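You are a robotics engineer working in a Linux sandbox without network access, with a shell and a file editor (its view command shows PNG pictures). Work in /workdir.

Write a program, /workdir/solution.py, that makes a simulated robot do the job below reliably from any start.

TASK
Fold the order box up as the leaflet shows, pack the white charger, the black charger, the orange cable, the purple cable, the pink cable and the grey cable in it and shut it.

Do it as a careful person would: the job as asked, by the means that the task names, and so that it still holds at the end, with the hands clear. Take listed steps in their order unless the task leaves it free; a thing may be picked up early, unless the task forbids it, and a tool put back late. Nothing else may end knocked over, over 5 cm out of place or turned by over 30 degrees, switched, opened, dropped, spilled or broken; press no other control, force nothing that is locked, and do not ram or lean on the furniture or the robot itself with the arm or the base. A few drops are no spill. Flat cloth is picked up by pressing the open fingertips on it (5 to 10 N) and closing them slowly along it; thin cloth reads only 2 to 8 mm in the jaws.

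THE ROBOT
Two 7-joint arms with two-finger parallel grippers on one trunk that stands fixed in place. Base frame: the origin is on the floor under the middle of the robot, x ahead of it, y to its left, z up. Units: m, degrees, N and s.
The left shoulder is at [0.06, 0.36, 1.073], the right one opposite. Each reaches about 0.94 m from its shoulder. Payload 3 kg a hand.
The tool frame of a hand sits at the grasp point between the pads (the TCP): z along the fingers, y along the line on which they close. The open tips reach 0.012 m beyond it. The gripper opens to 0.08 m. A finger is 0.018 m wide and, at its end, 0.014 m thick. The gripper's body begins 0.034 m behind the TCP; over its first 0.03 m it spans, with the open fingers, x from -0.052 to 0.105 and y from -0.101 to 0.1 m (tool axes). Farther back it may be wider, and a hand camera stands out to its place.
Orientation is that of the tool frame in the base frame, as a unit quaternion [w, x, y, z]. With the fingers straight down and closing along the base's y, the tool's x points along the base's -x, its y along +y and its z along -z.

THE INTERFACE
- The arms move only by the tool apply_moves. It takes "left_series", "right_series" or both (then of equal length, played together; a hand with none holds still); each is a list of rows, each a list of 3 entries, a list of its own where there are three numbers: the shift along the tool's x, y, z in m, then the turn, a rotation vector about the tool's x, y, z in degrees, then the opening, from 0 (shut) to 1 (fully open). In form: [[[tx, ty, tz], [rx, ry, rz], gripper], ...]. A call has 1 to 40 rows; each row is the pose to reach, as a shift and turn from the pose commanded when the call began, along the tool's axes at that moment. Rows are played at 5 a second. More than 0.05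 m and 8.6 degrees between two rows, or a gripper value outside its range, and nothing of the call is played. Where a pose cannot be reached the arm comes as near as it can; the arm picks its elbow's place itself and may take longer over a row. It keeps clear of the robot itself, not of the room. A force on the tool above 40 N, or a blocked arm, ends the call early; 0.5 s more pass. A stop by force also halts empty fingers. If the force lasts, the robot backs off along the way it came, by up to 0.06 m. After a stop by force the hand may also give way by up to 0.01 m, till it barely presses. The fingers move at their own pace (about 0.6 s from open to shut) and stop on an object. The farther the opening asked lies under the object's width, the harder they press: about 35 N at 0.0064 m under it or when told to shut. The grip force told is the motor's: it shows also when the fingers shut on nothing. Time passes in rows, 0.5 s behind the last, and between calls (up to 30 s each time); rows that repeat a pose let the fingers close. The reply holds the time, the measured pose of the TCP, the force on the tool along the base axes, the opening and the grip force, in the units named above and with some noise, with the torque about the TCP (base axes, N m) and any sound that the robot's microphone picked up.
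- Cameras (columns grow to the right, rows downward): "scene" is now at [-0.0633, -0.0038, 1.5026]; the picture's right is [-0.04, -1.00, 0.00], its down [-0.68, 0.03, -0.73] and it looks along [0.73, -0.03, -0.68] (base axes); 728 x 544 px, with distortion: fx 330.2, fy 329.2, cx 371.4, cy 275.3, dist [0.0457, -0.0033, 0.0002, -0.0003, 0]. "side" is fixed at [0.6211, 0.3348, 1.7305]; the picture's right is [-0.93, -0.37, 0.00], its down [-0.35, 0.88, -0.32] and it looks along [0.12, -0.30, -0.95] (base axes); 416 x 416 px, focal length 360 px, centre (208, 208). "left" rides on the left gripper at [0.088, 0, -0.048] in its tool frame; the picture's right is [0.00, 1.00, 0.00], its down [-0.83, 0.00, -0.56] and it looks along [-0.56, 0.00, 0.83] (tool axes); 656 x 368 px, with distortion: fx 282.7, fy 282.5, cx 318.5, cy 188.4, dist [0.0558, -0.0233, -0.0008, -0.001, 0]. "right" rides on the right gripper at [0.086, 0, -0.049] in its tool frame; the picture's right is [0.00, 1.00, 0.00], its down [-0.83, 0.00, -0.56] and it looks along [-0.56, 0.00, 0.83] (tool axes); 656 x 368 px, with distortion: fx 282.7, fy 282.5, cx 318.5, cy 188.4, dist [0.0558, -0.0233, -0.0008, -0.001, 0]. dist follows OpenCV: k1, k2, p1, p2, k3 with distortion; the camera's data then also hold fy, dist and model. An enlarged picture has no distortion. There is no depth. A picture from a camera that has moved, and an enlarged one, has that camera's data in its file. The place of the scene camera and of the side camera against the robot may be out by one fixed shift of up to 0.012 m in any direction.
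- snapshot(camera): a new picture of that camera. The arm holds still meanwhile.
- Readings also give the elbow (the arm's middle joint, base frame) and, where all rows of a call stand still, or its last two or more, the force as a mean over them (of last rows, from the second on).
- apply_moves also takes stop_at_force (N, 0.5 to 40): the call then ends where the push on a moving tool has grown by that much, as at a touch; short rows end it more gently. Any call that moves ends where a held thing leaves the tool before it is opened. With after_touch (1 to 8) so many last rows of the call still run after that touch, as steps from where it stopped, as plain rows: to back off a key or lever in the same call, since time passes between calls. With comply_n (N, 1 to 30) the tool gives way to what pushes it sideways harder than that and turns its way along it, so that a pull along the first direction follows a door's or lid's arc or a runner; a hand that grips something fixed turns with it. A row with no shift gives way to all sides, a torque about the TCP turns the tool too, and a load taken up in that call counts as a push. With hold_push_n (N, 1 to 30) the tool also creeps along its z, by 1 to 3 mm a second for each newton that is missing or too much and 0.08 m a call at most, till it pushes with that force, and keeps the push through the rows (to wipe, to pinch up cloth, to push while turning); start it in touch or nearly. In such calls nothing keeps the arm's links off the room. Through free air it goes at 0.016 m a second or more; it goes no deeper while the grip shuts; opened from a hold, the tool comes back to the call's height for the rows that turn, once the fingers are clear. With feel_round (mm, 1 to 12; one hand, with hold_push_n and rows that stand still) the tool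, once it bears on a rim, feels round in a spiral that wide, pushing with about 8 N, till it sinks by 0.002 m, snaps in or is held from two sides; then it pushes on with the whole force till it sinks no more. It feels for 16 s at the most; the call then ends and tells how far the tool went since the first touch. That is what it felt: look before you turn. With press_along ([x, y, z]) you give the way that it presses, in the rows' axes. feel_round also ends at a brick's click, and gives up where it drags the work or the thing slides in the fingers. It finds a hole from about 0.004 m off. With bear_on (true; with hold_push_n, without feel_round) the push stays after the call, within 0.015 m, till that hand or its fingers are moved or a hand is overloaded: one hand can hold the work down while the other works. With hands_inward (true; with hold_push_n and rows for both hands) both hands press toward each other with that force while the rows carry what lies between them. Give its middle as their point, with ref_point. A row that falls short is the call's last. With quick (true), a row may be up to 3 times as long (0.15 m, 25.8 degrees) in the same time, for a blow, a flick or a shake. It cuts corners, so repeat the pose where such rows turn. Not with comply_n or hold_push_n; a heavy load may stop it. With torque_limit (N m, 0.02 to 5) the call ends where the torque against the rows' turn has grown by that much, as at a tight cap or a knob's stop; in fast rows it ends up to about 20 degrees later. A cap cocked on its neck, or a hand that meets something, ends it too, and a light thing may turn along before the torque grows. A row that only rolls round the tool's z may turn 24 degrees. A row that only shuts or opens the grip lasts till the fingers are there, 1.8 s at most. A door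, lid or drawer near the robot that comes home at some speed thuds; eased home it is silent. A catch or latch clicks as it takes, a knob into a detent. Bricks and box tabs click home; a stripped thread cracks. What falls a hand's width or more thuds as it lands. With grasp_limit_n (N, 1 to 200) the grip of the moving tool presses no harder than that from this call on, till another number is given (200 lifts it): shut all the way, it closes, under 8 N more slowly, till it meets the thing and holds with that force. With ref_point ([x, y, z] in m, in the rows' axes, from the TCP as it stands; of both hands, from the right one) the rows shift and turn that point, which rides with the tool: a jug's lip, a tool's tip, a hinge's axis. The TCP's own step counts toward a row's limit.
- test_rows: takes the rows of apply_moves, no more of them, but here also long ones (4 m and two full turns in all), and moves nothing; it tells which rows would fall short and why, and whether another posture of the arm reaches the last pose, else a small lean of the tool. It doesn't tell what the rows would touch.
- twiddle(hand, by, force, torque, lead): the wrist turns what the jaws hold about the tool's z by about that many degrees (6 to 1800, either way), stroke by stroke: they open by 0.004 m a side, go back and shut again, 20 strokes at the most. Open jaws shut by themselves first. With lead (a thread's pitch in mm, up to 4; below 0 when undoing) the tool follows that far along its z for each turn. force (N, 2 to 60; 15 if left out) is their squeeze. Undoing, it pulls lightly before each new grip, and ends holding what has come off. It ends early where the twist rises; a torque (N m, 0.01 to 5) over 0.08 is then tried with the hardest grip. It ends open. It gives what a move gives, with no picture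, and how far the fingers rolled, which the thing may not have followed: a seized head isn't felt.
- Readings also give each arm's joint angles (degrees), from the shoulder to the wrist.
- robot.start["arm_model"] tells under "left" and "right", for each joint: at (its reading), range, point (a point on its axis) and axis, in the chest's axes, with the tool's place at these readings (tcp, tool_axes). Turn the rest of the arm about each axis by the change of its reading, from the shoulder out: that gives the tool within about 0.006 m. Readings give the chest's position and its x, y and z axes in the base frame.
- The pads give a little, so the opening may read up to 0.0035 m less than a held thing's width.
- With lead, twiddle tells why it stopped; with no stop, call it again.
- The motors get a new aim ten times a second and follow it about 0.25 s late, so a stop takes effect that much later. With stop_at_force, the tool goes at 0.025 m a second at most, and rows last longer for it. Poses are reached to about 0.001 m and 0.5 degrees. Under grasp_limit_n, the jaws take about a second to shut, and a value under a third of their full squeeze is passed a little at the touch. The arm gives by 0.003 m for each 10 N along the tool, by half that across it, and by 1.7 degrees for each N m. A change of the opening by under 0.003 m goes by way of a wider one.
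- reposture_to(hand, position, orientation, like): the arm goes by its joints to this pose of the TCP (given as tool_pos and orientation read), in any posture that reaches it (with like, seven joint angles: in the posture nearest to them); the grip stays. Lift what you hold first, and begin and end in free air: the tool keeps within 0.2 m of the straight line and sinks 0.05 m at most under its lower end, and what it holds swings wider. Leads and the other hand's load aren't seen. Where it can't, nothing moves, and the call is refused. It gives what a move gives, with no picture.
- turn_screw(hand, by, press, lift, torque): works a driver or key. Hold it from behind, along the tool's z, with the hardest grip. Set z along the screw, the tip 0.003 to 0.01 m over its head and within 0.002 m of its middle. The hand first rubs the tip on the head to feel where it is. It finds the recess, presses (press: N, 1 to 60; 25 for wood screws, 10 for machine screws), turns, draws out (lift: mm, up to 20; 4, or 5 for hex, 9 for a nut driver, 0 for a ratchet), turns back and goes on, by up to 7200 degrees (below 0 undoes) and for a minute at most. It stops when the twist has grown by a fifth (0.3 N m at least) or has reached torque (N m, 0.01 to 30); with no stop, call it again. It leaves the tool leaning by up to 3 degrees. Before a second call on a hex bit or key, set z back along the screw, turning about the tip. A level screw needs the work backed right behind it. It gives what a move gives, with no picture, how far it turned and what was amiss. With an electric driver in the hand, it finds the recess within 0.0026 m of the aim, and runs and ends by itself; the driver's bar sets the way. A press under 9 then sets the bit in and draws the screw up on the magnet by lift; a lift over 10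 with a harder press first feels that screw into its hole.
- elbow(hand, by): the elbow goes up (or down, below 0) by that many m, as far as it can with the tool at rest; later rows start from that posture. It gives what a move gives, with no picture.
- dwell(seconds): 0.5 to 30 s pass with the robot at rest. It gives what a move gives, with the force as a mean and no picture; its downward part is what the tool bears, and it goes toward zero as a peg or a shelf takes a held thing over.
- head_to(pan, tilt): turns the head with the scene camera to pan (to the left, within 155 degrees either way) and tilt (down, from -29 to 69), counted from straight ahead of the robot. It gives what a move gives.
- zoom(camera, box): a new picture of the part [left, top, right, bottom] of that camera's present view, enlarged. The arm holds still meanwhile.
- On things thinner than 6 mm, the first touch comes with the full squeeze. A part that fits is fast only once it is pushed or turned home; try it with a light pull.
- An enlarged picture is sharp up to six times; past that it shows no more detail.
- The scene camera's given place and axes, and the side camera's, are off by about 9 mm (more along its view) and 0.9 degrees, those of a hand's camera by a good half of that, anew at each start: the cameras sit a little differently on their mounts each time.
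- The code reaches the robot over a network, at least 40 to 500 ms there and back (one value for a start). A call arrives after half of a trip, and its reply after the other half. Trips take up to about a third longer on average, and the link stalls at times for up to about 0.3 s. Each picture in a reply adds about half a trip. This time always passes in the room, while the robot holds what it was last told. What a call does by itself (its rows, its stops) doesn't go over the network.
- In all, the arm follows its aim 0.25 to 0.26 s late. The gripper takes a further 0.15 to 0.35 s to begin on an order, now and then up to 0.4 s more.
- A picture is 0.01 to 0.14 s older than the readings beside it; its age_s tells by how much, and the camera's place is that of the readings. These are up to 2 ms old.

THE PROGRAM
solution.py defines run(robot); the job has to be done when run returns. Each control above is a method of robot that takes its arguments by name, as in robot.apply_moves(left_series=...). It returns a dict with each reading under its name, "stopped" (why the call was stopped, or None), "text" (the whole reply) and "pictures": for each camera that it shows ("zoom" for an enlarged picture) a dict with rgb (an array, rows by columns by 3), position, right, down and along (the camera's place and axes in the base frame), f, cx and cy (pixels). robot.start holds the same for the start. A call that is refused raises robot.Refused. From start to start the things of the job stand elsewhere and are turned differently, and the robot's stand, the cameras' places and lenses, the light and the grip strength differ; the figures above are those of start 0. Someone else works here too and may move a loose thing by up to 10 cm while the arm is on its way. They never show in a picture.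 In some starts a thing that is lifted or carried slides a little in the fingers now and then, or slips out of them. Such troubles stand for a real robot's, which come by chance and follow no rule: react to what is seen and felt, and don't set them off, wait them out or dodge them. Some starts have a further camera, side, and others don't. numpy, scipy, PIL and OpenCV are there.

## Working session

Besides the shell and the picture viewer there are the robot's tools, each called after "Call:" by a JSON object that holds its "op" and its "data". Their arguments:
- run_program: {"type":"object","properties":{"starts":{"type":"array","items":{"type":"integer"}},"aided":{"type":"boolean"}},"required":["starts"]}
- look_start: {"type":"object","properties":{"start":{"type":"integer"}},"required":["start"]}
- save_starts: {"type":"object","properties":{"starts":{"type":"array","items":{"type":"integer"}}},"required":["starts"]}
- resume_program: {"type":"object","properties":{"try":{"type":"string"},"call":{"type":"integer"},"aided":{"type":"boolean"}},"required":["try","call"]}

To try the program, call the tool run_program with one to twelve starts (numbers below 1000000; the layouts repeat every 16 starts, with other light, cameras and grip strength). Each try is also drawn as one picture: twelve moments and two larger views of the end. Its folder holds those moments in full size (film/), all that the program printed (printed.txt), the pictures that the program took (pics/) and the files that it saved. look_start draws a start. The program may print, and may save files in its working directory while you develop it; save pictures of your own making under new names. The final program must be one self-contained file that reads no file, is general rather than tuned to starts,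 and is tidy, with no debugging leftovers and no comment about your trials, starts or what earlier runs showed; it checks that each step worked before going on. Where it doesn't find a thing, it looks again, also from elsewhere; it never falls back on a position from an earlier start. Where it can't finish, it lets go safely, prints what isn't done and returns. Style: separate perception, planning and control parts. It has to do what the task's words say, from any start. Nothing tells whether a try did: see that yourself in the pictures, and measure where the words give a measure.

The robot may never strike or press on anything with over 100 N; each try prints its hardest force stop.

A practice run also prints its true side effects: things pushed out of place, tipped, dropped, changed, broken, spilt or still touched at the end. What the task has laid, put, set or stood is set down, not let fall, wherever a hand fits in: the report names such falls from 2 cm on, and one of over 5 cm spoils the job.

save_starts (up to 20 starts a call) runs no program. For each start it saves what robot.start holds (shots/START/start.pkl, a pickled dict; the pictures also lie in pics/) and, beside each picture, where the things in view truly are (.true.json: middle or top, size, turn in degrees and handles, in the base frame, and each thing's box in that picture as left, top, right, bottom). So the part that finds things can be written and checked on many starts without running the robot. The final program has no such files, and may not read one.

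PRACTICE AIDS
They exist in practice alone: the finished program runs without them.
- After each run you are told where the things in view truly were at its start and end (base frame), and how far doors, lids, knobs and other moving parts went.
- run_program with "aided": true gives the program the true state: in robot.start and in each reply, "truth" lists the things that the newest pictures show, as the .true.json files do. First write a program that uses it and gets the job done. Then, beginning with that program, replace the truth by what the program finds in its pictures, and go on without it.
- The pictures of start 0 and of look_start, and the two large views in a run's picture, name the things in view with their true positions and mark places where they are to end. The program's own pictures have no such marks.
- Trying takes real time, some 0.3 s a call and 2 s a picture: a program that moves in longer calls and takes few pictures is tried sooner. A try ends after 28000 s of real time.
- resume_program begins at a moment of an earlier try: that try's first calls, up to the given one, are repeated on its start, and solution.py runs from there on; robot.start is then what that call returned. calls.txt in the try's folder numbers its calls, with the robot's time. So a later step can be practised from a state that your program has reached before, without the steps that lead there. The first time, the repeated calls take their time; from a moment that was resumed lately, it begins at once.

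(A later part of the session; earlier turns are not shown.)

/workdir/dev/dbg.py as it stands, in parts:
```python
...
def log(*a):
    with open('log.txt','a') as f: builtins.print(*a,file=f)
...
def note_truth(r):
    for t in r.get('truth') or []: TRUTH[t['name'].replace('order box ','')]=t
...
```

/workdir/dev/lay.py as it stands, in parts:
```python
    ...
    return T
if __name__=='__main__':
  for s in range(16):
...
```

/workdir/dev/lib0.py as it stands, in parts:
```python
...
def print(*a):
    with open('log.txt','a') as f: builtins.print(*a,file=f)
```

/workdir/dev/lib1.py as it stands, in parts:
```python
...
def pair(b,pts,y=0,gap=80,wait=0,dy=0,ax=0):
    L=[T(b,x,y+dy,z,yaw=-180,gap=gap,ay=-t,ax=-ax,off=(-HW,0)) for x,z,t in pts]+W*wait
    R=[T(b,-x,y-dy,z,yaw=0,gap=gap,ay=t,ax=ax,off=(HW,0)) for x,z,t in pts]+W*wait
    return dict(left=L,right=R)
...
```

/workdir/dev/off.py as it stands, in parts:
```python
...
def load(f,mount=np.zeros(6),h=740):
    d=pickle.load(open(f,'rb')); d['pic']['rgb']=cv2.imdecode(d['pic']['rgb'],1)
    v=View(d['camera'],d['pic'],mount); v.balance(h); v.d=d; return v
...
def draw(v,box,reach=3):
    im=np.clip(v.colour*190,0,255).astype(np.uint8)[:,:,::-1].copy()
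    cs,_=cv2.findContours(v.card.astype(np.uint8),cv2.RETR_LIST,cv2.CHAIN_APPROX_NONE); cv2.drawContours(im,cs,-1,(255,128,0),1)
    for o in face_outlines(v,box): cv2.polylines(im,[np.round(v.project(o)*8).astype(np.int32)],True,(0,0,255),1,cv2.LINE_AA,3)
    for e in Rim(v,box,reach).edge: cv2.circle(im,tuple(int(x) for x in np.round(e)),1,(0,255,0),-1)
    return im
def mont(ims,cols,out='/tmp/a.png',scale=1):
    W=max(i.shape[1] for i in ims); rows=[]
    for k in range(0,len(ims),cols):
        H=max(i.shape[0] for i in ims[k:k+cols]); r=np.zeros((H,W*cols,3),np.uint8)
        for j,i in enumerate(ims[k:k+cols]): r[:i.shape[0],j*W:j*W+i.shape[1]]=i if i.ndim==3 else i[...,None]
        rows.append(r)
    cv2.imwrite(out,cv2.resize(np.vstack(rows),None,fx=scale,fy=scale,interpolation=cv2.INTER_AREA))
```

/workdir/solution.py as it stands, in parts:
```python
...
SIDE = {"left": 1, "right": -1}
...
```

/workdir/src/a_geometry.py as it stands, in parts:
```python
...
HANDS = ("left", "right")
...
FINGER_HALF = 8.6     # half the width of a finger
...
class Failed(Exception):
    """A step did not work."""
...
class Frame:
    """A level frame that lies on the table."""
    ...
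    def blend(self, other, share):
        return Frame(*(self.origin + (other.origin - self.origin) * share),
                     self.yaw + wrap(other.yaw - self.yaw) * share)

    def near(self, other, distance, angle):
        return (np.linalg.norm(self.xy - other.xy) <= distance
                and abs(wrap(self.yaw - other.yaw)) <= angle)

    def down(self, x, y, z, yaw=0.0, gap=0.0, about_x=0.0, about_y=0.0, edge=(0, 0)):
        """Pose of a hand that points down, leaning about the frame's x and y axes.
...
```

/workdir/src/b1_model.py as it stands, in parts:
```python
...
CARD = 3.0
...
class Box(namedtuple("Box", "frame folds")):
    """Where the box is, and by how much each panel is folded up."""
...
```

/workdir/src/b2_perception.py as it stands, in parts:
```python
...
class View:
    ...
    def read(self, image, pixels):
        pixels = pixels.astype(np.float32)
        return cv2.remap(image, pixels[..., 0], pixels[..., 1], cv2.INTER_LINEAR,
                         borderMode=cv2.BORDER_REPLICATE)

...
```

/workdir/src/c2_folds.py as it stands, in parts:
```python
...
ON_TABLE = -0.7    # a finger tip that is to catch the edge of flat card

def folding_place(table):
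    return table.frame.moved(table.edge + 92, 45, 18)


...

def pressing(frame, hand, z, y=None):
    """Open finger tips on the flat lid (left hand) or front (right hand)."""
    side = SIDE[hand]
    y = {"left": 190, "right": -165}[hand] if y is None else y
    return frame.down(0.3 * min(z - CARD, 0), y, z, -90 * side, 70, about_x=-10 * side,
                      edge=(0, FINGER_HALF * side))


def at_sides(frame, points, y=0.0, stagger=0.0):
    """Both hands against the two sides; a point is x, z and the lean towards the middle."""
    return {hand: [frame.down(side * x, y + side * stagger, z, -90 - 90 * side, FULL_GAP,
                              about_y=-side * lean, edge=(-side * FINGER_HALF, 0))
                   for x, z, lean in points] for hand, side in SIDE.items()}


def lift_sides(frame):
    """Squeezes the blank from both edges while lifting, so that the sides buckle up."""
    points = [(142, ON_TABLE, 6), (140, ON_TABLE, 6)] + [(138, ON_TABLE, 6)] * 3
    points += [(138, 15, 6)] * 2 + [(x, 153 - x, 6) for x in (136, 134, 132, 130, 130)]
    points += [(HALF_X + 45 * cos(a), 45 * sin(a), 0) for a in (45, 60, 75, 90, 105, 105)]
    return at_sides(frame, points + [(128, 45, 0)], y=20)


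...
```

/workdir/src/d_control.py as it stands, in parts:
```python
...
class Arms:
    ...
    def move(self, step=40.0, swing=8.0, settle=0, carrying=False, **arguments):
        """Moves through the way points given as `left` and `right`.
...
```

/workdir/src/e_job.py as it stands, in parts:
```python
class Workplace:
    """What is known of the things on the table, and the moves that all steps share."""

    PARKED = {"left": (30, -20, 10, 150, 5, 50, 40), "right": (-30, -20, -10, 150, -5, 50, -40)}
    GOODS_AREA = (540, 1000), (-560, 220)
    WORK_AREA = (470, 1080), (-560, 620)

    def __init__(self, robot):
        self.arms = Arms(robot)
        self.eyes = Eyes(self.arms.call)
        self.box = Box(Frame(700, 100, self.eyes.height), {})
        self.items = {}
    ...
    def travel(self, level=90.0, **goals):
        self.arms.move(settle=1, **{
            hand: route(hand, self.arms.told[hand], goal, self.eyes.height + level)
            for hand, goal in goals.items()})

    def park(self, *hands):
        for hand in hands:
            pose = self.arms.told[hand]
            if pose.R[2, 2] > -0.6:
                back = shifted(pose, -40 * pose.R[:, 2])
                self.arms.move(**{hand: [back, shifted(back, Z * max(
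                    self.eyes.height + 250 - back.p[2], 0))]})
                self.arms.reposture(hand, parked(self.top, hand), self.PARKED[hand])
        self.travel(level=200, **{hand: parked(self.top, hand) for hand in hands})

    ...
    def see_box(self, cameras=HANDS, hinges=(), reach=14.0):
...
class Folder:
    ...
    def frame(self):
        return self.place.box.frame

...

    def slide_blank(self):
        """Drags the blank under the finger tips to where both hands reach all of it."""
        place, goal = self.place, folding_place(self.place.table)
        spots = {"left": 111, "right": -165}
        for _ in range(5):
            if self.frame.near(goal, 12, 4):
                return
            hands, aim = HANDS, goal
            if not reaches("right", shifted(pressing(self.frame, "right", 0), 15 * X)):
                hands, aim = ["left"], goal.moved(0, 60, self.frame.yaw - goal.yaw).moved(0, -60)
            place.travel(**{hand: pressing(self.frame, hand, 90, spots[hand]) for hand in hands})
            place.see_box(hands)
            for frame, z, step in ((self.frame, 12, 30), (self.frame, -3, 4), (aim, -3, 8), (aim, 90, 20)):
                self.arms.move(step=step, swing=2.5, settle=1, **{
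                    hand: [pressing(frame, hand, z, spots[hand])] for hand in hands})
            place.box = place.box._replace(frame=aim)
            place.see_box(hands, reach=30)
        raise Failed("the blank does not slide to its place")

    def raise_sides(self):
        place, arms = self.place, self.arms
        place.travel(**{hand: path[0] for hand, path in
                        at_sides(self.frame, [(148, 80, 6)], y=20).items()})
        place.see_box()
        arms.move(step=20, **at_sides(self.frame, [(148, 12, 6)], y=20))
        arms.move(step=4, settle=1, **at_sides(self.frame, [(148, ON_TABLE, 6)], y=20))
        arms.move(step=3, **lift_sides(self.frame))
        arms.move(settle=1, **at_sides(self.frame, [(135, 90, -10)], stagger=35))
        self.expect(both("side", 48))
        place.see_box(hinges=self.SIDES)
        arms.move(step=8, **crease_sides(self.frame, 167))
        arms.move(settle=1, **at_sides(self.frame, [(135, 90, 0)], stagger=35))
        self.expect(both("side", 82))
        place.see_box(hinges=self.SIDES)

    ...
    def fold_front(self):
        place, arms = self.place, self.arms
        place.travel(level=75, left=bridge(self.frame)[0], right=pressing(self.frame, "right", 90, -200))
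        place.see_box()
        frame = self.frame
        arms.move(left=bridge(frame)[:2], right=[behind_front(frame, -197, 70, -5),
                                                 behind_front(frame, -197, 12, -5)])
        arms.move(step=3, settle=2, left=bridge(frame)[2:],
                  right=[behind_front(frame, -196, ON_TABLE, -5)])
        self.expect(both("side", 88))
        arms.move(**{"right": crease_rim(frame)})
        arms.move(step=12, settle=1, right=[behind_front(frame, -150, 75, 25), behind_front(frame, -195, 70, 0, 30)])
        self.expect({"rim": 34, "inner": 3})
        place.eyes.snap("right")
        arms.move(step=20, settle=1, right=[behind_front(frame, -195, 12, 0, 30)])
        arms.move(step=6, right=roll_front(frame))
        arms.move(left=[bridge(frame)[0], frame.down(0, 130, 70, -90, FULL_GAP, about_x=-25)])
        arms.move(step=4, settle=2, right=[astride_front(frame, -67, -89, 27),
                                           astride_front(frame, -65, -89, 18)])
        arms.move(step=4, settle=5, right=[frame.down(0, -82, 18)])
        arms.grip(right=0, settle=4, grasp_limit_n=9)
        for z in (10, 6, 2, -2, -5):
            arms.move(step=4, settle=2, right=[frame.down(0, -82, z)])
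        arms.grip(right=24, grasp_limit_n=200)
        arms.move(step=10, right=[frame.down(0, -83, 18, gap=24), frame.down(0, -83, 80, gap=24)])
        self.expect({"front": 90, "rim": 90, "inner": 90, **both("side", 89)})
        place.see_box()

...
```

```bash
cd /workdir && cat > dev/lg <<'E'
#!/bin/bash
# lg START [regex of lines] : log of the latest run of that start
d=$(ls -d /workdir/runs/*_start$1 | tail -1)
sed -E 's/\.0\b//g; s/, /,/g; s/  +/ /g; s/\[ /[/g; s/; the commanded pose is now the measured one//; s/\(the readings are from after the stop\)//' $d/log.txt | grep -E "${2:-.}"
E
dev/lg 0 | cut -c1-170 | sed -n '1,200p' | grep -vE "survey|park|\|scene"; echo; dev/lg 2 | tail -22 | cut -c1-200
```

```text
1 t1 __init__:681 B697,87,17 |
 FIT s q0.89 [705.1 106.4 741.3] 17.1 err [13.5 16.1] 0.1 
11 t19 measure_table:1328 B697,87,17 | l:14,56,68 F0,-1,0 g0
12 t23 measure_table:1329 B698,87,17 | l:12,57,15 F0,0,0 g0
 !! ["stopped in row 16 (left hand): the force on the tool changed by as much as was asked; the commanded pose now lies on the row's line,as far along as the tool got"]
13 t24 measure_table:1331 B699,87,17 | l:12,57,15 F-2,2,6 g0
 FIT l+l+l+r+r+r q0.35 [691.6 83.4 740. ] 17.5 err [-8.1 -1.2] 0.5 
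 FIT l+l+l+r+r+r q0.98 [697.6 88.2 740. ] 17.4 err [-1. 1.6] 0.4 
 FIT l+l+l+r+r+r q0.98 [697.6 88.2 740. ] 17.4 err [-1. 1.6] 0.4 
 FIT s+s q0.91 [697.6 88.2 740. ] 17.4 err [-1. 1.6] 0.4 
 ITEMS whi:0.74[0. 3.]-2 bla:0.75[4. 2.]-2 ora:0.82[3. 1.]1 pur:0.83[3. 2.]0 pin:0.77[3. 3.]1 gre:0.83[0. 2.]0
24 t55 pick:1359 B699,87,17 | r:-127,-230,164 F1,0,0 g79.9
25 t55 pick:1360 B699,87,17 |right
 ITEMS gre:0.83[-1. 3.]0
26 t58 pick:1367 B699,87,17 | r:-55,-242,50 F0,0,0 g49.2
27 t61 pick:1368 B699,87,17 | r:-54,-242,17 F0,0,-1 g49.2
28 t63 pick:1370 B699,87,17 | r:-54,-242,17 F0,0,0 g26.4
29 t64 pick:1371 B699,87,17 | r:-54,-241,49 F0,0,0 g26.4
30 t66 put_aside:1390 B699,87,17 | r:-141,-420,50 F0,0,-1 g26.4
31 t69 set_down:1379 B699,87,17 | r:-141,-420,18 F-1,1,0 g26.4
 !! ["stopped in row 10 (right hand): the force on the tool changed by as much as was asked; the commanded pose now lies on the row's line,as far along as the tool got"]
32 t71 set_down:1380 B699,87,17 | r:-141,-420,18 F0,0,0 g41.8
33 t72 set_down:1382 B699,87,17 | r:-142,-419,87 F0,1,0 g41.8
34 t76 pick:1359 B699,87,17 | r:-16,-307,162 F0,0,0 g80
35 t76 pick:1360 B699,87,17 |right
 ITEMS whi:0.81[-1. 1.]0
36 t82 pick:1367 B699,87,17 | r:35,-258,50 F0,0,0 g56
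37 t84 pick:1368 B699,87,17 | r:36,-258,17 F0,0,0 g56
38 t86 pick:1370 B699,87,17 | r:36,-258,17 F0,0,0 g33.5
39 t87 pick:1371 B699,87,17 | r:36,-258,48 F0,0,-1 g33.5
40 t90 put_aside:1390 B699,87,17 | r:-34,-454,49 F0,-1,0 g33.5
41 t93 set_down:1379 B699,87,17 | r:-34,-453,17 F0,2,0 g33.5
 !! ["stopped in row 10 (right hand): the force on the tool changed by as much as was asked; the commanded pose now lies on the row's line,as far along as the tool got"]
42 t94 set_down:1380 B699,87,17 | r:-34,-453,17 F0,0,0 g47.7
43 t96 set_down:1382 B699,87,17 | r:-34,-453,86 F1,0,-1 g47.7
44 t100 pick:1359 B699,87,17 | r:-12,-423,162 F0,0,0 g77.4
45 t100 pick:1360 B699,87,17 |right
 ITEMS pin:0.78[2. 3.]1
46 t104 pick:1367 B699,87,17 | r:53,-439,50 F0,0,-1 g61.3
47 t107 pick:1368 B699,87,17 | r:54,-438,18 F0,0,-1 g61.3
48 t108 pick:1370 B699,87,17 | r:54,-438,18 F0,0,0 g26.5
49 t110 pick:1371 B699,87,17 | r:54,-438,49 F0,0,0 g26.5
50 t112 put_aside:1390 B699,87,17 | r:-62,-541,50 F0,0,0 g26.5
51 t115 set_down:1379 B699,87,17 | r:-62,-541,18 F-1,1,-1 g26.5
 !! ["stopped in row 10 (right hand): the force on the tool changed by as much as was asked; the commanded pose now lies on the row's line,as far along as the tool got"]
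52 t116 set_down:1380 B699,87,17 | r:-62,-541,18 F0,0,0 g41.4
53 t118 set_down:1382 B699,87,17 | r:-65,-517,82 F-1,0,0 g41.4
54 t124 slide_blank:1453 B699,87,17 | l:-2,107,103 F0,0,0 g69.9 r:-1,-157,104 F0,0,0 g70.5
55 t124 slide_blank:1454 B699,87,17 |left
56 t124 slide_blank:1454 B699,87,17 |right
 FIT l+r q1.00 [698.4 87. 740. ] 17.1 err [-0.6 0.1] 0.1 
57 t126 slide_blank:1456 B699,87,17 | l:0,105,25 F0,0,0 g69.9 r:-1,-159,26 F0,0,1 g70.5
58 t127 slide_blank:1456 B699,87,17 | l:-1,104,16 F-1,1,11 g70 r:-1,-159,16 F-2,-1,10 g70.4
59 t130 slide_blank:1456 B664,63,16 | l:-13,105,17 F-1,-1,1 g70 r:-6,-159,17 F0,0,1 g70.4
 !! ['stopped in row 9 (left hand): the force on the tool passed its limit at 40 N ']

51 t112 slide_blank:1459 B650,43,14 |left
52 t112 slide_blank:1459 B650,43,14 |right
 FIT l+r q1.00 [649.7 42.2 740.1] 14 err [-0.5 -0.7] 0 
53 t114 slide_blank:1453 B650,43,14 | l:-1,105,105 F0,0,0 g70.1 r:0,-158,103 F0,0,0 g69.9
54 t114 slide_blank:1454 B650,43,14 |left
55 t114 slide_blank:1454 B650,43,14 |right
 FIT l+r q1.00 [649.8 42.3 740.1] 14.1 err [-0.4 -0.6] 0.1 
56 t116 slide_blank:1456 B650,43,14 | l:0,103,29 F1,0,0 g70.1 r:-2,-159,23 F0,-1,0 g69.9
57 t118 slide_blank:1456 B650,43,14 | l:-1,104,16 F-2,2,12 g70.1 r:-1,-159,16 F-1,1,13 g70.5
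58 t120 slide_blank:1456 B635,46,17 | l:-10,106,16 F5,-1,8 g69.9 r:-4,-158,16 F1,-1,9 g69.2
59 t121 slide_blank:1456 B634,45,17 | l:-8,105,105 F0,0,0 g70 r:-3,-160,105 F-1,0,0 g69.9
60 t121 slide_blank:1459 B634,45,17 |left
61 t121 slide_blank:1459 B634,45,17 |right
 FIT l+r q1.00 [633.2 44.3 740.1] 16.9 err [-0.9 -0.4] -0.1 
62 t125 raise_sides:1464 B634,45,17 | l:154,18,95 F-1,0,0 g80 r:-156,21,91 F0,0,0 g77.7
63 t125 raise_sides:1466 B634,45,17 |left
64 t125 raise_sides:1466 B634,45,17 |right
 FIT l+r q0.94 [634. 45.5 740.1] 17 err [0.1 0.5] 0 
65 t127 raise_sides:1467 B634,45,17 | l:155,19,26 F0,0,-1 g80 r:-155,20,24 F0,0,0 g77.7
66 t129 raise_sides:1468 B634,45,17 | l:155,19,14 F0,0,1 g80 r:-155,21,13 F0,-1,-1 g77.7
67 t139 raise_sides:1469 B667,56,17 LS=46 RS=51 | l:57,19,62 F0,0,0 g80 r:-128,19,57 F1,1,0 g77.7
 !! ['stopped in row 40 (left hand): the arm was blocked (hand on something outside)']
```

```bash
cd /workdir && cat > dev/ed.py <<'E'
def sub(f,old,new):
    p='/workdir/src/'+[n for n in __import__('os').listdir('/workdir/src') if n.startswith(f)][0]; s=open(p).read()
    assert s.count(old)==1,(s.count(old),old); open(p,'w').write(s.replace(old,new))
def cut(f,a,b,new):
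    p='/workdir/src/'+[n for n in __import__('os').listdir('/workdir/src') if n.startswith(f)][0]; s=open(p).read()
    assert s.count(a)==1,(s.count(a),a); i=s.index(a); j=s.index(b,i+1) if b else len(s); open(p,'w').write(s[:i]+new+s[j:])
E
python3 - <<'E'
exec(open('/workdir/dev/ed.py').read())
cut('c2','def pressing','def at_sides','''def at_ends(frame, z, out=0.0):
    """Shut fingers that clamp the flat blank between the flap's end and an ear's end."""
    ends = {"left": (-50, 341.2), "right": (-112, -143.1)}
    return {hand: frame.down(ends[hand][0], ends[hand][1] + side * out, z, -90 * side,
                             about_x=6 * side, edge=(0, -side * FINGER_HALF))
            for hand, side in SIDE.items()}


def pressing(frame, hand, z):
    """Open finger tips on the flat lid (left hand) or front (right hand)."""
    side = SIDE[hand]
    return frame.down(0.3 * min(z - CARD, 0), {"left": 190, "right": -165}[hand], z, -90 * side,
                      70, about_x=-10 * side, edge=(0, FINGER_HALF * side))


''')
sub('c2','(45, 60, 75, 90, 105, 105)','(45, 60, 72, 84, 84)')
cut('e','    def slide_blank','    def raise_sides','''    def slide_blank(self):
        """Slides the blank to where both hands reach all of it."""
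        place, arms, goal = self.place, self.arms, folding_place(self.place.table)
        for _ in range(4):
            if self.frame.near(goal, 12, 4):
                return
            place.travel(**at_ends(self.frame, 110, 8))
            place.see_box()
            start = self.frame
            arms.move(step=25, **together([at_ends(start, 12, 8)]))
            arms.move(step=4, settle=2, **together([at_ends(start, ON_TABLE, out)
                                                    for out in (8, 8, 2, 0, -2)]))
            arms.move(step=10, swing=2.5, settle=1, **together(
                [at_ends(start.blend(goal, share), ON_TABLE, -2) for share in np.linspace(0, 1, 9)]))
            arms.move(step=25, settle=1, **together([at_ends(goal, z, 10) for z in (0, 0, 110)]))
            place.box = place.box._replace(frame=goal)
            place.see_box(reach=30)
        raise Failed("the blank does not slide to its place")

''')
sub('c2','def folding_place','''def together(poses):
    """Turns a list of poses for both hands into a path for each hand."""
    return {hand: [pair[hand] for pair in poses] for hand in HANDS}


def folding_place''')
sub('e','pressing(self.frame, "right", 90, -200)','pressing(self.frame, "right", 90)')
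sub('e','''{"left": (30, -20, 10, 150, 5, 50, 40), "right": (-30, -20, -10, 150, -5, 50, -40)}''','(-15, -33, -27, 150, -16, 61, -30)')
sub('e','self.PARKED[hand]','self.PARKED')
E
cat >> dev/dbg.py <<'E'
_run=run
def run(robot):
    note_truth(robot.start)
    try: _run(robot)
    except Exception as e:
        import traceback; log('CRASH',traceback.format_exc()[-500:]); builtins.print('CRASH',str(e)[:80])
E
dev/mk
```

```text
(no output)
```

Call:
{"op": "run_program", "data": {"starts": [2,6], "aided": true}}

```text
start 2: the program ran to its end; ended at 115 s after 50 calls; force stops 1, the hardest at 40 N; side effects: none; picture: runs/046_start2/film.png
truly, at the start (base frame, m): order box middle [0.726, 0.013, 0.741], turned 8.0 degrees; white charger middle [0.91, -0.201, 0.752], turned -64.0 degrees; order box inside top [0.725, 0.014, 0.743], turned 8.0 degrees; black charger middle [0.62, -0.296, 0.752], turned -2.0 degrees; orange cable middle [0.661, -0.453, 0.749], turned -118.0 degrees; purple cable middle [0.867, -0.306, 0.749], turned -79.0 degrees; pink cable middle [0.776, -0.293, 0.749], turned 168.0 degrees; grey cable middle [0.639, -0.378, 0.749], turned 163.0 degrees; order box left back ear middle [0.595, 0.106, 0.741], turned to 0.0 degrees (shut 90.0, open 0.0); order box left side middle [0.61, -0.004, 0.741], turned to 0.0 degrees (shut 90.0, open 0.0); order box left lid wing middle [0.589, 0.217, 0.741], turned to 0.0 degrees (shut 90.0, open 0.0); order box left front ear middle [0.626, -0.115, 0.741], turned to -0.0 degrees (shut 90.0, open 0.0); order box back wall middle [0.71, 0.123, 0.741], turned to -0.0 degrees (shut 90.0, open 0.0); order box lid middle [0.695, 0.229, 0.741], turned to 0.0 degrees (shut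 90.0, open 0.0); order box inner wall middle [0.75, -0.154, 0.741], turned to -0.0 degrees (shut 90.0, open 0.0); order box front wall middle [0.742, -0.098, 0.741], turned to -0.0 degrees (shut 90.0, open 0.0)
truly, at the end (base frame, m): order box middle [0.629, 0.046, 0.741], turned 18.0 degrees; white charger middle [0.7, -0.301, 0.752], turned -77.0 degrees; order box inside top [0.629, 0.047, 0.743], turned 18.0 degrees; black charger middle [0.62, -0.296, 0.752], turned -2.0 degrees; orange cable middle [0.661, -0.453, 0.749], turned -118.0 degrees; purple cable middle [0.795, -0.367, 0.749], turned -83.0 degrees; pink cable middle [0.776, -0.293, 0.749], turned 168.0 degrees; grey cable middle [0.639, -0.378, 0.749], turned 163.0 degrees; order box left front ear middle [0.553, -0.097, 0.742], turned to 0.0 degrees (shut 90.0, open 0.0); order box lid flap middle [0.531, 0.35, 0.742], turned to 0.1 degrees (shut 90.0, open 0.0); order box inner wall middle [0.681, -0.114, 0.742], turned to -0.0 degrees (shut 90.0, open 0.0); order box wall top middle [0.672, -0.088, 0.742], turned to -0.0 degrees (shut 90.0, open 0.0); order box front wall middle [0.663, -0.061, 0.742], turned to 0.0 degrees (shut 90.0, open 0.0); order box left lid wing middle [0.46, 0.224, 0.742], turned to 0.0 degrees (shut 90.0, open 0.0); order box lid middle [0.562, 0.253, 0.741], turned to -0.0 degrees (shut 90.0, open 0.0); order box left side middle [0.518, 0.01, 0.742], turned to 0.0 degrees (shut 90.0, open 0.0)
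truly, parts that move: order box left back ear turns from 90 (shut) to 0 (open) degrees: 0 at the start, 0 to 0 on the way, 0 at the end; order box left side turns from 90 (shut) to 0 (open) degrees: 0 at the start, 0 to 0 on the way, 0 at the end; order box left lid wing turns from 90 (shut) to 0 (open) degrees: 0 at the start, 0 to 0 on the way, 0 at the end; order box left front ear turns from 90 (shut) to 0 (open) degrees: -0 at the start, -0 to -0 on the way, 0 at the end; order box back wall turns from 90 (shut) to 0 (open) degrees: -0 at the start, -0 to -0 on the way, 0 at the end; order box lid turns from 90 (shut) to 0 (open) degrees: 0 at the start, 0 to 0.3 on the way, -0 at the end; order box inner wall turns from 90 (shut) to 0 (open) degrees: -0 at the start, -0 to -0 on the way, -0 at the end; order box front wall turns from 90 (shut) to 0 (open) degrees: -0 at the start, -0 to -0 on the way, 0 at the end
CRASH stopped in row 3 (right hand): the force on the tool passed its limit at 40 N (t

start 6: the program ran to its end; ended at 387 s after 160 calls; force stops 0; side effects: order box inner is still touched; picture: runs/046_start6/film.png
truly, at the start (base frame, m): order box middle [0.689, 0.225, 0.741], turned 32.0 degrees; white charger middle [0.772, -0.1, 0.752], turned 76.0 degrees; order box inside top [0.688, 0.227, 0.743], turned 32.0 degrees; black charger middle [0.606, -0.207, 0.752], turned 35.0 degrees; orange cable middle [0.592, -0.018, 0.749], turned -131.0 degrees; purple cable middle [0.728, -0.208, 0.749], turned 46.0 degrees; pink cable middle [0.698, -0.019, 0.749], turned 5.0 degrees; grey cable middle [0.897, -0.146, 0.749], turned -89.0 degrees; order box left side middle [0.59, 0.164, 0.741], turned to 0.0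 degrees (shut 90.0, open 0.0); order box left back ear middle [0.531, 0.259, 0.741], turned to 0.0 degrees (shut 90.0, open 0.0); order box back wall middle [0.63, 0.321, 0.741], turned to -0.0 degrees (shut 90.0, open 0.0); order box left front ear middle [0.649, 0.069, 0.741], turned to -0.0 degrees (shut 90.0, open 0.0); order box left lid wing middle [0.482, 0.358, 0.741], turned to 0.0 degrees (shut 90.0, open 0.0); order box front wall middle [0.748, 0.13, 0.741], turned to -0.0 degrees (shut 90.0, open 0.0); order box lid middle [0.574, 0.411, 0.741], turned to -0.0 degrees (shut 90.0, open 0.0); order box wall top middle [0.763, 0.106, 0.741], turned to -0.0 degrees (shut 90.0, open 0.0)
truly, at the end (base frame, m): order box middle [0.673, 0.075, 0.742], turned 31.0 degrees; white charger middle [0.801, -0.323, 0.752], turned 60.0 degrees; order box inside top [0.672, 0.077, 0.743], turned 31.0 degrees; black charger middle [0.608, -0.26, 0.752], turned 4.0 degrees; orange cable middle [0.683, -0.285, 0.749], turned -157.0 degrees; purple cable middle [0.767, -0.272, 0.749], turned 40.0 degrees; pink cable middle [0.612, -0.32, 0.749], turned -19.0 degrees; grey cable middle [0.726, -0.356, 0.749], turned -103.0 degrees; order box inner wall middle [0.725, -0.012, 0.76], turned to 9.2 degrees (shut 90.0, open 0.0); order box front wall middle [0.729, -0.019, 0.75], turned to 20.9 degrees (shut 90.0, open 0.0); order box wall top middle [0.739, -0.036, 0.76], turned to 150.0 degrees (shut 90.0, open 0.0); order box left front ear middle [0.633, -0.079, 0.754], turned to -0.9 degrees (shut 90.0, open 0.0); order box left side middle [0.575, 0.017, 0.754], turned to 30.0 degrees (shut 90.0, open 0.0); order box right front ear middle [0.828, 0.037, 0.754], turned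 to -1.1 degrees (shut 90.0, open 0.0); order box right side middle [0.77, 0.134, 0.754], turned to 30.5 degrees (shut 90.0, open 0.0); order box back wall middle [0.615, 0.171, 0.742], turned to -0.3 degrees (shut 90.0, open 0.0)
truly, parts that move: order box left side turns from 90 (shut) to 0 (open) degrees: 0 at the start, 0 to 71.6 on the way, 30 at the end; order box left back ear turns from 90 (shut) to 0 (open) degrees: 0 at the start, -1.5 to 0 on the way, -1.2 at the end; order box back wall turns from 90 (shut) to 0 (open) degrees: -0 at the start, -0.5 to 4.5 on the way, -0.3 at the end; order box left front ear turns from 90 (shut) to 0 (open) degrees: -0 at the start, -1.6 to 0.2 on the way, -0.9 at the end; order box left lid wing turns from 90 (shut) to 0 (open) degrees: 0 at the start, 0 to 0 on the way, -0 at the end; order box front wall turns from 90 (shut) to 0 (open) degrees: -0 at the start, -0 to 104.3 on the way, 20.9 at the end; order box lid turns from 90 (shut) to 0 (open) degrees: -0 at the start, -0 to 4.1 on the way, 4.1 at the end; order box wall top turns from 90 (shut) to 0 (open) degrees: -0 at the start, -0.2 to 150.9 on the way, 150 at the end
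CRASH the box is not where it was
```

```bash
cd /workdir && dev/lg 2 | sed -n '/slide_blank/,$p' | grep -vE "\|(scene|left|right)$" | cut -c1-190; echo; dev/lg 6 "slide_blank|FIT|CRASH" | grep -vE "\|(scene|left|right)$"| cut -c1-150
```

```text
44 t105 slide_blank:1461 B725,13,8 | l:-50,356,122 F1,0,0 g0 r:-110,-160,124 F0,0,0 g0
 FIT l+r q0.96 [724.8 11.4 740.1] 8.1 err [-0.4 -1.6] 0.1 
47 t107 slide_blank:1464 B725,13,8 | l:-51,354,24 F-1,0,0 g0 r:-112,-157,25 F1,-1,0 g0
48 t109 slide_blank:1465 B726,11,8 | l:-51,349,13 F1,6,3 g0 r:-113,-151,13 F-1,-5,1 g0
49 t114 slide_blank:1467 B630,45,18 | l:-53,350,13 F1,6,0 g0 r:-113,-150,13 F1,-7,5 g0
50 t115 slide_blank:1469 B629,46,18 | l:-52,356,14 F0,0,1 g0 r:-113,-156,13 F-1,0,0 g0
 !! ['stopped in row 3 (right hand): the force on the tool passed its limit at 40 N ']
CRASH ()
 ~~~~^^
 File "solution.py",line 1469,in slide_blank
 arms.move(step=25,settle=1,**together([at_ends(goal,z,10) for z in (0,0,110)]))
 ~~~~~~~~~^^^^^^^^^^^^^^^^^^^^^^^^^^^^^^^^^^^^^^^^^^^^^^^^^^^^^^^^^^^^^^^^^^^^^^^^^^^^
 File "solution.py",line 1196,in move
 raise Stopped(reply["stopped"])
<run_path>.Stopped: stopped in row 3 (right hand): the force on the tool passed its limit at 40 N 

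 FIT s q0.95 [707.6 213.8 735.2] 30.9 err [10.3 -19.2] -1.1 
 FIT l+l+l+r+r+r q0.47 [687.7 226.6 740.1] 32.2 err [-0.2 2.1] 0.2 
 FIT l+l+l+r+r+r q0.80 [688.4 226.3 740.1] 31.8 err [0.2 1.4] -0.2 
 FIT l+l+l+r+r+r q0.80 [688.5 226.3 740.1] 31.8 err [0.3 1.4] -0.2 
 FIT s+s q0.96 [688.5 226.3 740.1] 31.8 err [0.3 1.4] -0.2 
84 t192 slide_blank:1461 B689,225,32 | l:-48,359,123 F0,0,0 g0.2 r:-110,-157,122 F0,0,0 g0
 FIT l+r q0.98 [688.6 226.3 740.1] 31.8 err [0.3 1.3] -0.2 
87 t194 slide_blank:1464 B689,225,32 | l:-47,357,25 F-1,0,0 g0.2 r:-111,-157,23 F1,0,1 g0
88 t197 slide_blank:1465 B689,225,32 | l:-48,350,12 F0,3,0 g0.2 r:-110,-150,13 F-1,-5,6 g0
89 t203 slide_blank:1467 B629,45,18 | l:-50,349,12 F0,7,0 g0.2 r:-110,-150,13 F0,-4,6 g0
90 t206 slide_blank:1469 B629,45,18 | l:-51,359,124 F0,-1,0 g0.2 r:-112,-161,123 F0,0,0 g0
 FIT l+r q0.98 [628.6 46.3 740.1] 17.9 err [0. 1.4] -0.1 
 FIT l+r q0.96 [629.5 45.1 740.1] 17.9 err [0.5 -0.1] -0.1 
 FIT l+r q0.71 [646.5 52.4 740.1] 18.4 err [3.8 0.2] 0.4 LS:41/40 RS:48/40
 FIT l+r q0.36 [649.5 52.5 740.1] 19.3 err [5.4 -1.3] 1.3 LS:82/39 RS:79/40
 FIT l+r q0.70 [643.4 52.4 740.1] 18 err [-0.4 0.6] 0 
 FIT l+r q0.68 [645.7 53.3 740.1] 18.5 err [-0.2 0.4] 0.5 
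 FIT l+r q0.62 [647. 53.8 740.1] 18.1 err [0.3 0.8] 0.1 
 FIT l+r q0.39 [638.6 29.9 740.1] 16.8 err [-12.3 -15.1] -1.2 
 FIT s q0.05 [643.4 48.9 740.1] 61.6 err [-37.1 13.7] 30.6 
CRASH Traceback (most recent call last):
```

```bash
cd /workdir && cat > dev/vf.py <<'E'
# vf.py START cols scale N... : draws the logged fits ending at those call numbers
exec(open('/workdir/dev/off.py').read())
def rundir(s): return sorted(glob.glob(f'/workdir/runs/*_start{s}'))[-1] if '_' not in str(s) else '/workdir/runs/'+s
def fitviews(run,n):
    c=pickle.load(open(run+'/cal.pk','rb')); V=[]
    k=n
    while glob.glob(f'{run}/v{k:03d}_*') and (k==n or not glob.glob(f'{run}/fit{k:03d}*')):
        f=glob.glob(f'{run}/v{k:03d}_*')[0]; V.insert(0,load(f,c[f.split('_')[-1][:-4]],c['height'])); k-=1
    d=pickle.load(open(f'{run}/fit{n:03d}.pk','rb'))
    return V,Box(Frame(*d['o'],d['yaw']),d['folds']),Box(Frame(*d['prior'][0],d['prior'][1]),d['prior'][2])
if __name__=='__main__' and len(sys.argv)>4:
    ims=[]
    for n in sys.argv[4:]:
        V,b,_=fitviews(rundir(sys.argv[1]),int(n))
        for v in V:
            im=draw(v,b); im=cv2.resize(im,None,fx=368/im.shape[0],fy=368/im.shape[0],interpolation=cv2.INTER_AREA); cv2.putText(im,f'{n} {v.camera}',(3,20),0,0.7,(0,255,255),2); ims.append(im)
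    mont(ims,int(sys.argv[2]),scale=float(sys.argv[3]))
E
ls runs/046_start6/fit*|tr '\n' ' '; dev/lg 6 "raise_sides|fold_ears" | grep -vE "\|(scene|left|right)$"| cut -c1-150; python3 dev/vf.py 6 3 0.7 20 95 102
```

```text
runs/046_start6/fit004.pk runs/046_start6/fit021.pk runs/046_start6/fit022.pk runs/046_start6/fit086.pk runs/046_start6/fit092.pk runs/046_start6/fit095.pk runs/046_start6/fit102.pk runs/046_start6/fit107.pk runs/046_start6/fit110.pk runs/046_start6/fit121.pk runs/046_start6/fit132.pk runs/046_start6/fit154.pk runs/046_start6/fit160.pk 93 t210 raise_sides:1476 B629,45,18 | l:156,21,93 F0,-1,0 g79.7 r:-154,22,91 F0,0,0 g79.7
96 t212 raise_sides:1479 B629,45,18 | l:157,19,26 F0,1,0 g79.7 r:-154,21,23 F-1,0,1 g79.7
97 t214 raise_sides:1480 B629,45,18 | l:156,19,13 F-1,1,2 g79.7 r:-153,21,12 F0,0,1 g79.7
98 t224 raise_sides:1481 B631,47,18 tilt1 LS=72 RS=72 | l:117,19,61 F5,1,8 g79.6 r:-116,19,56 F-3,0,-1 g79.7
99 t226 raise_sides:1481 B643,51,18 LS=40 RS=40 | l:122,18,57 F0,-1,0 g79.7 r:-150,19,57 F0,0,0 g79.7
100 t227 raise_sides:1482 B643,51,18 LS=40 RS=40 | l:129,32,101 F1,-1,0 g79.7 r:-159,-35,101 F0,0,0 g79.7
103 t237 raise_sides:1485 B644,52,18 LS=39 RS=40 | l:110,36,51 F0,0,0 g79.7 r:-105,-36,50 F0,1,0 g79.7
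104 t238 raise_sides:1485 B644,52,18 LS=39 RS=40 | l:132,36,49 F-1,-1,-1 g79.7 r:-125,-38,48 F0,1,-1 g79.7
105 t239 raise_sides:1486 B644,52,18 LS=39 RS=40 | l:147,35,102 F0,0,0 g79.7 r:-138,-36,100 F1,1,0 g79.7
108 t244 fold_ears:1493 B644,52,18 | l:1,183,104 F0,0,0 g70 r:12,-161,102 F0,0,0 g70.6
111 t247 fold_ears:1495 B644,52,18 | l:0,183,27 F-1,0,0 g70
112 t249 fold_ears:1496 B644,52,18 | l:-1,184,16 F-1,0,11 g70
113 t252 fold_ears:1499 B644,52,18 LS=39 | l:-2,184,16 F-1,1,11 g70 r:-130,-103,82 F0,0,0 g45.6
114 t260 fold_ears:1500 B645,53,18 LS=27 | l:-2,183,16 F0,1,11 g70 r:-80,-66,27 F0,0,0 g38.5
115 t263 fold_ears:1500 B645,53,18 LFE=-2 | l:-2,183,16 F0,0,10 g70 r:-80,-107,82 F0,0,-1 g50.3
116 t266 fold_ears:1499 B645,53,18 RS=40 | l:-2,183,16 F0,-1,9 g70 r:130,-105,79 F0,1,0 g46.6
117 t275 fold_ears:1500 B646,53,18 RS=27 | l:-3,183,16 F-1,0,11 g70 r:77,-73,27 F0,0,2 g46.2
118 t278 fold_ears:1500 B646,53,18 RFE=-2 | l:-3,183,16 F0,0,10 g70 r:80,-105,81 F0,0,0 g50.2
119 t280 fold_ears:1493 B646,53,18 | l:-3,184,103 F0,0,0 g70 r:-2,-159,102 F-1,0,0 g69.8
122 t283 fold_ears:1495 B646,53,18 RFE=-2 | r:3,-160,25 F0,0,0 g69.8
123 t285 fold_ears:1496 B646,53,19 RFE=-2 | r:-1,-159,16 F-3,-1,13 g69.6
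124 t288 fold_ears:1499 B646,53,19 LS=29 RFE=-2 | l:-131,106,82 F0,1,0 g45.8 r:0,-159,16 F-3,-1,11 g69.7
125 t297 fold_ears:1500 B647,53,18 LS=28 RFE=-2 | l:-82,66,28 F0,0,0 g38.1 r:2,-159,16 F-1,0,11 g69.9
126 t300 fold_ears:1500 B647,53,18 LS=29 RFE=-2 | l:-83,106,83 F1,0,1 g49.3 r:2,-159,16 F-1,0,12 g69.9
127 t303 fold_ears:1499 B647,53,18 RS=30 RFE=-2 | l:126,107,83 F0,-1,1 g46 r:2,-159,16 F-1,-1,12 g70
128 t312 fold_ears:1500 B647,53,18 RS=29 RBE=-2 | l:78,74,28 F0,0,0 g46.1 r:2,-159,16 F0,-1,11 g70
129 t315 fold_ears:1500 B648,53,18 RS=30 | l:78,107,84 F-1,0,0 g49.6 r:1,-158,16 F1,-1,12 g70Traceback (most recent call last):
  File "/workdir/dev/vf.py", line 14, in <module>
    V,b,_=fitviews(rundir(sys.argv[1]),int(n))
          ~~~~~~~~^^^^^^^^^^^^^^^^^^^^^^^^^^^^
  File "/workdir/dev/vf.py", line 9, in fitviews
    d=pickle.load(open(f'{run}/fit{n:03d}.pk','rb'))
                  ~~~~^^^^^^^^^^^^^^^^^^^^^^^^^^^^^
FileNotFoundError: [Errno 2] No such file or directory: '/workdir/runs/046_start6/fit020.pk'
```

```bash
cd /workdir && python3 dev/vf.py 6 4 0.62 21 102 110 132
```

```text
(no output)
```

View /tmp/a.png

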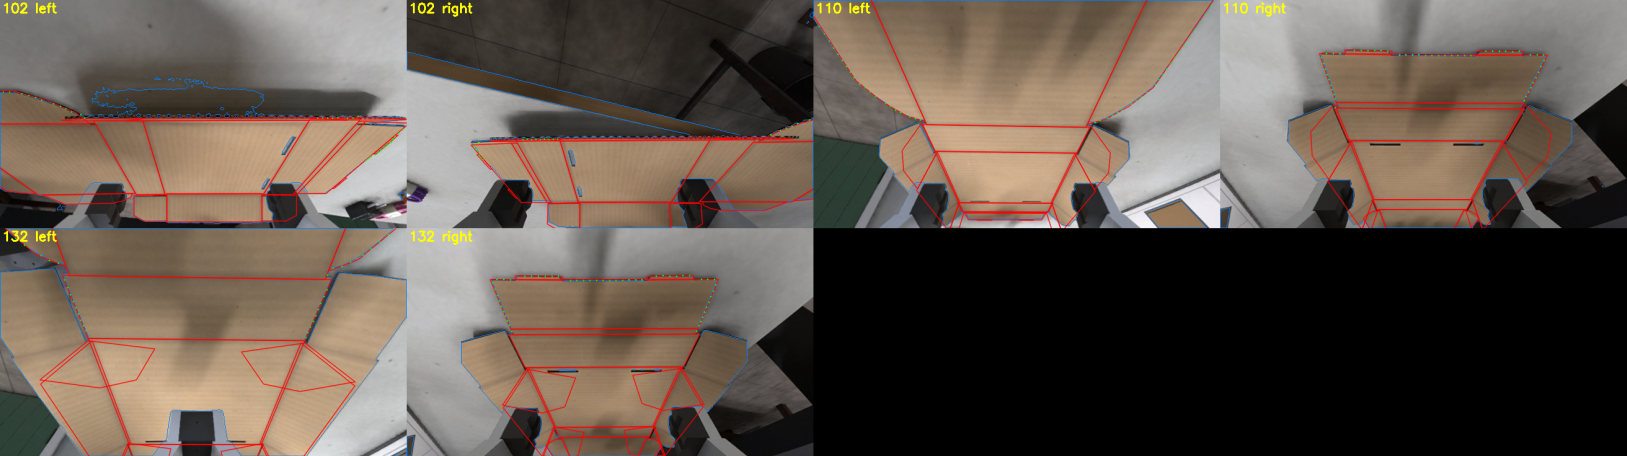

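```bash
cd /workdir && python3 - <<'E'
exec(open('dev/off.py').read())
for run in ('runs/046_start6',):
  for cam in ('left','right','scene'):
    print(cam,[(f.split('/v')[-1][:3],)+tuple(int(x) for x in (lambda v:v.rgb.reshape(-1,3).sum(0)/v.colour.reshape(-1,3).sum(0))(load(f))) for f in sorted(glob.glob(run+f'/v*{cam}.pkl'))])
E
```

```text
left [('006', 153, 138, 111), ('008', 134, 131, 126), ('010', 155, 151, 146), ('085', 105, 105, 101), ('091', 122, 122, 117), ('094', 154, 153, 145), ('101', 140, 138, 131), ('106', 147, 146, 139), ('109', 148, 146, 138), ('120', 126, 124, 117), ('131', 138, 134, 126), ('153', 127, 124, 118)]
right [('016', 171, 163, 154), ('018', 161, 152, 144), ('020', 155, 146, 139), ('025', 165, 157, 148), ('035', 161, 153, 145), ('045', 166, 157, 149), ('055', 185, 176, 166), ('065', 177, 168, 160), ('075', 169, 160, 151), ('086', 174, 165, 156), ('092', 175, 167, 158), ('095', 145, 136, 128), ('102', 186, 177, 167), ('107', 162, 155, 146), ('110', 162, 154, 146), ('121', 180, 171, 162), ('132', 158, 150, 142), ('137', 175, 166, 157), ('154', 188, 179, 169)]
scene [('002', 175, 174, 167), ('004', 170, 170, 163), ('022', 154, 153, 147), ('023', 168, 168, 161), ('160', 144, 144, 141)]
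```

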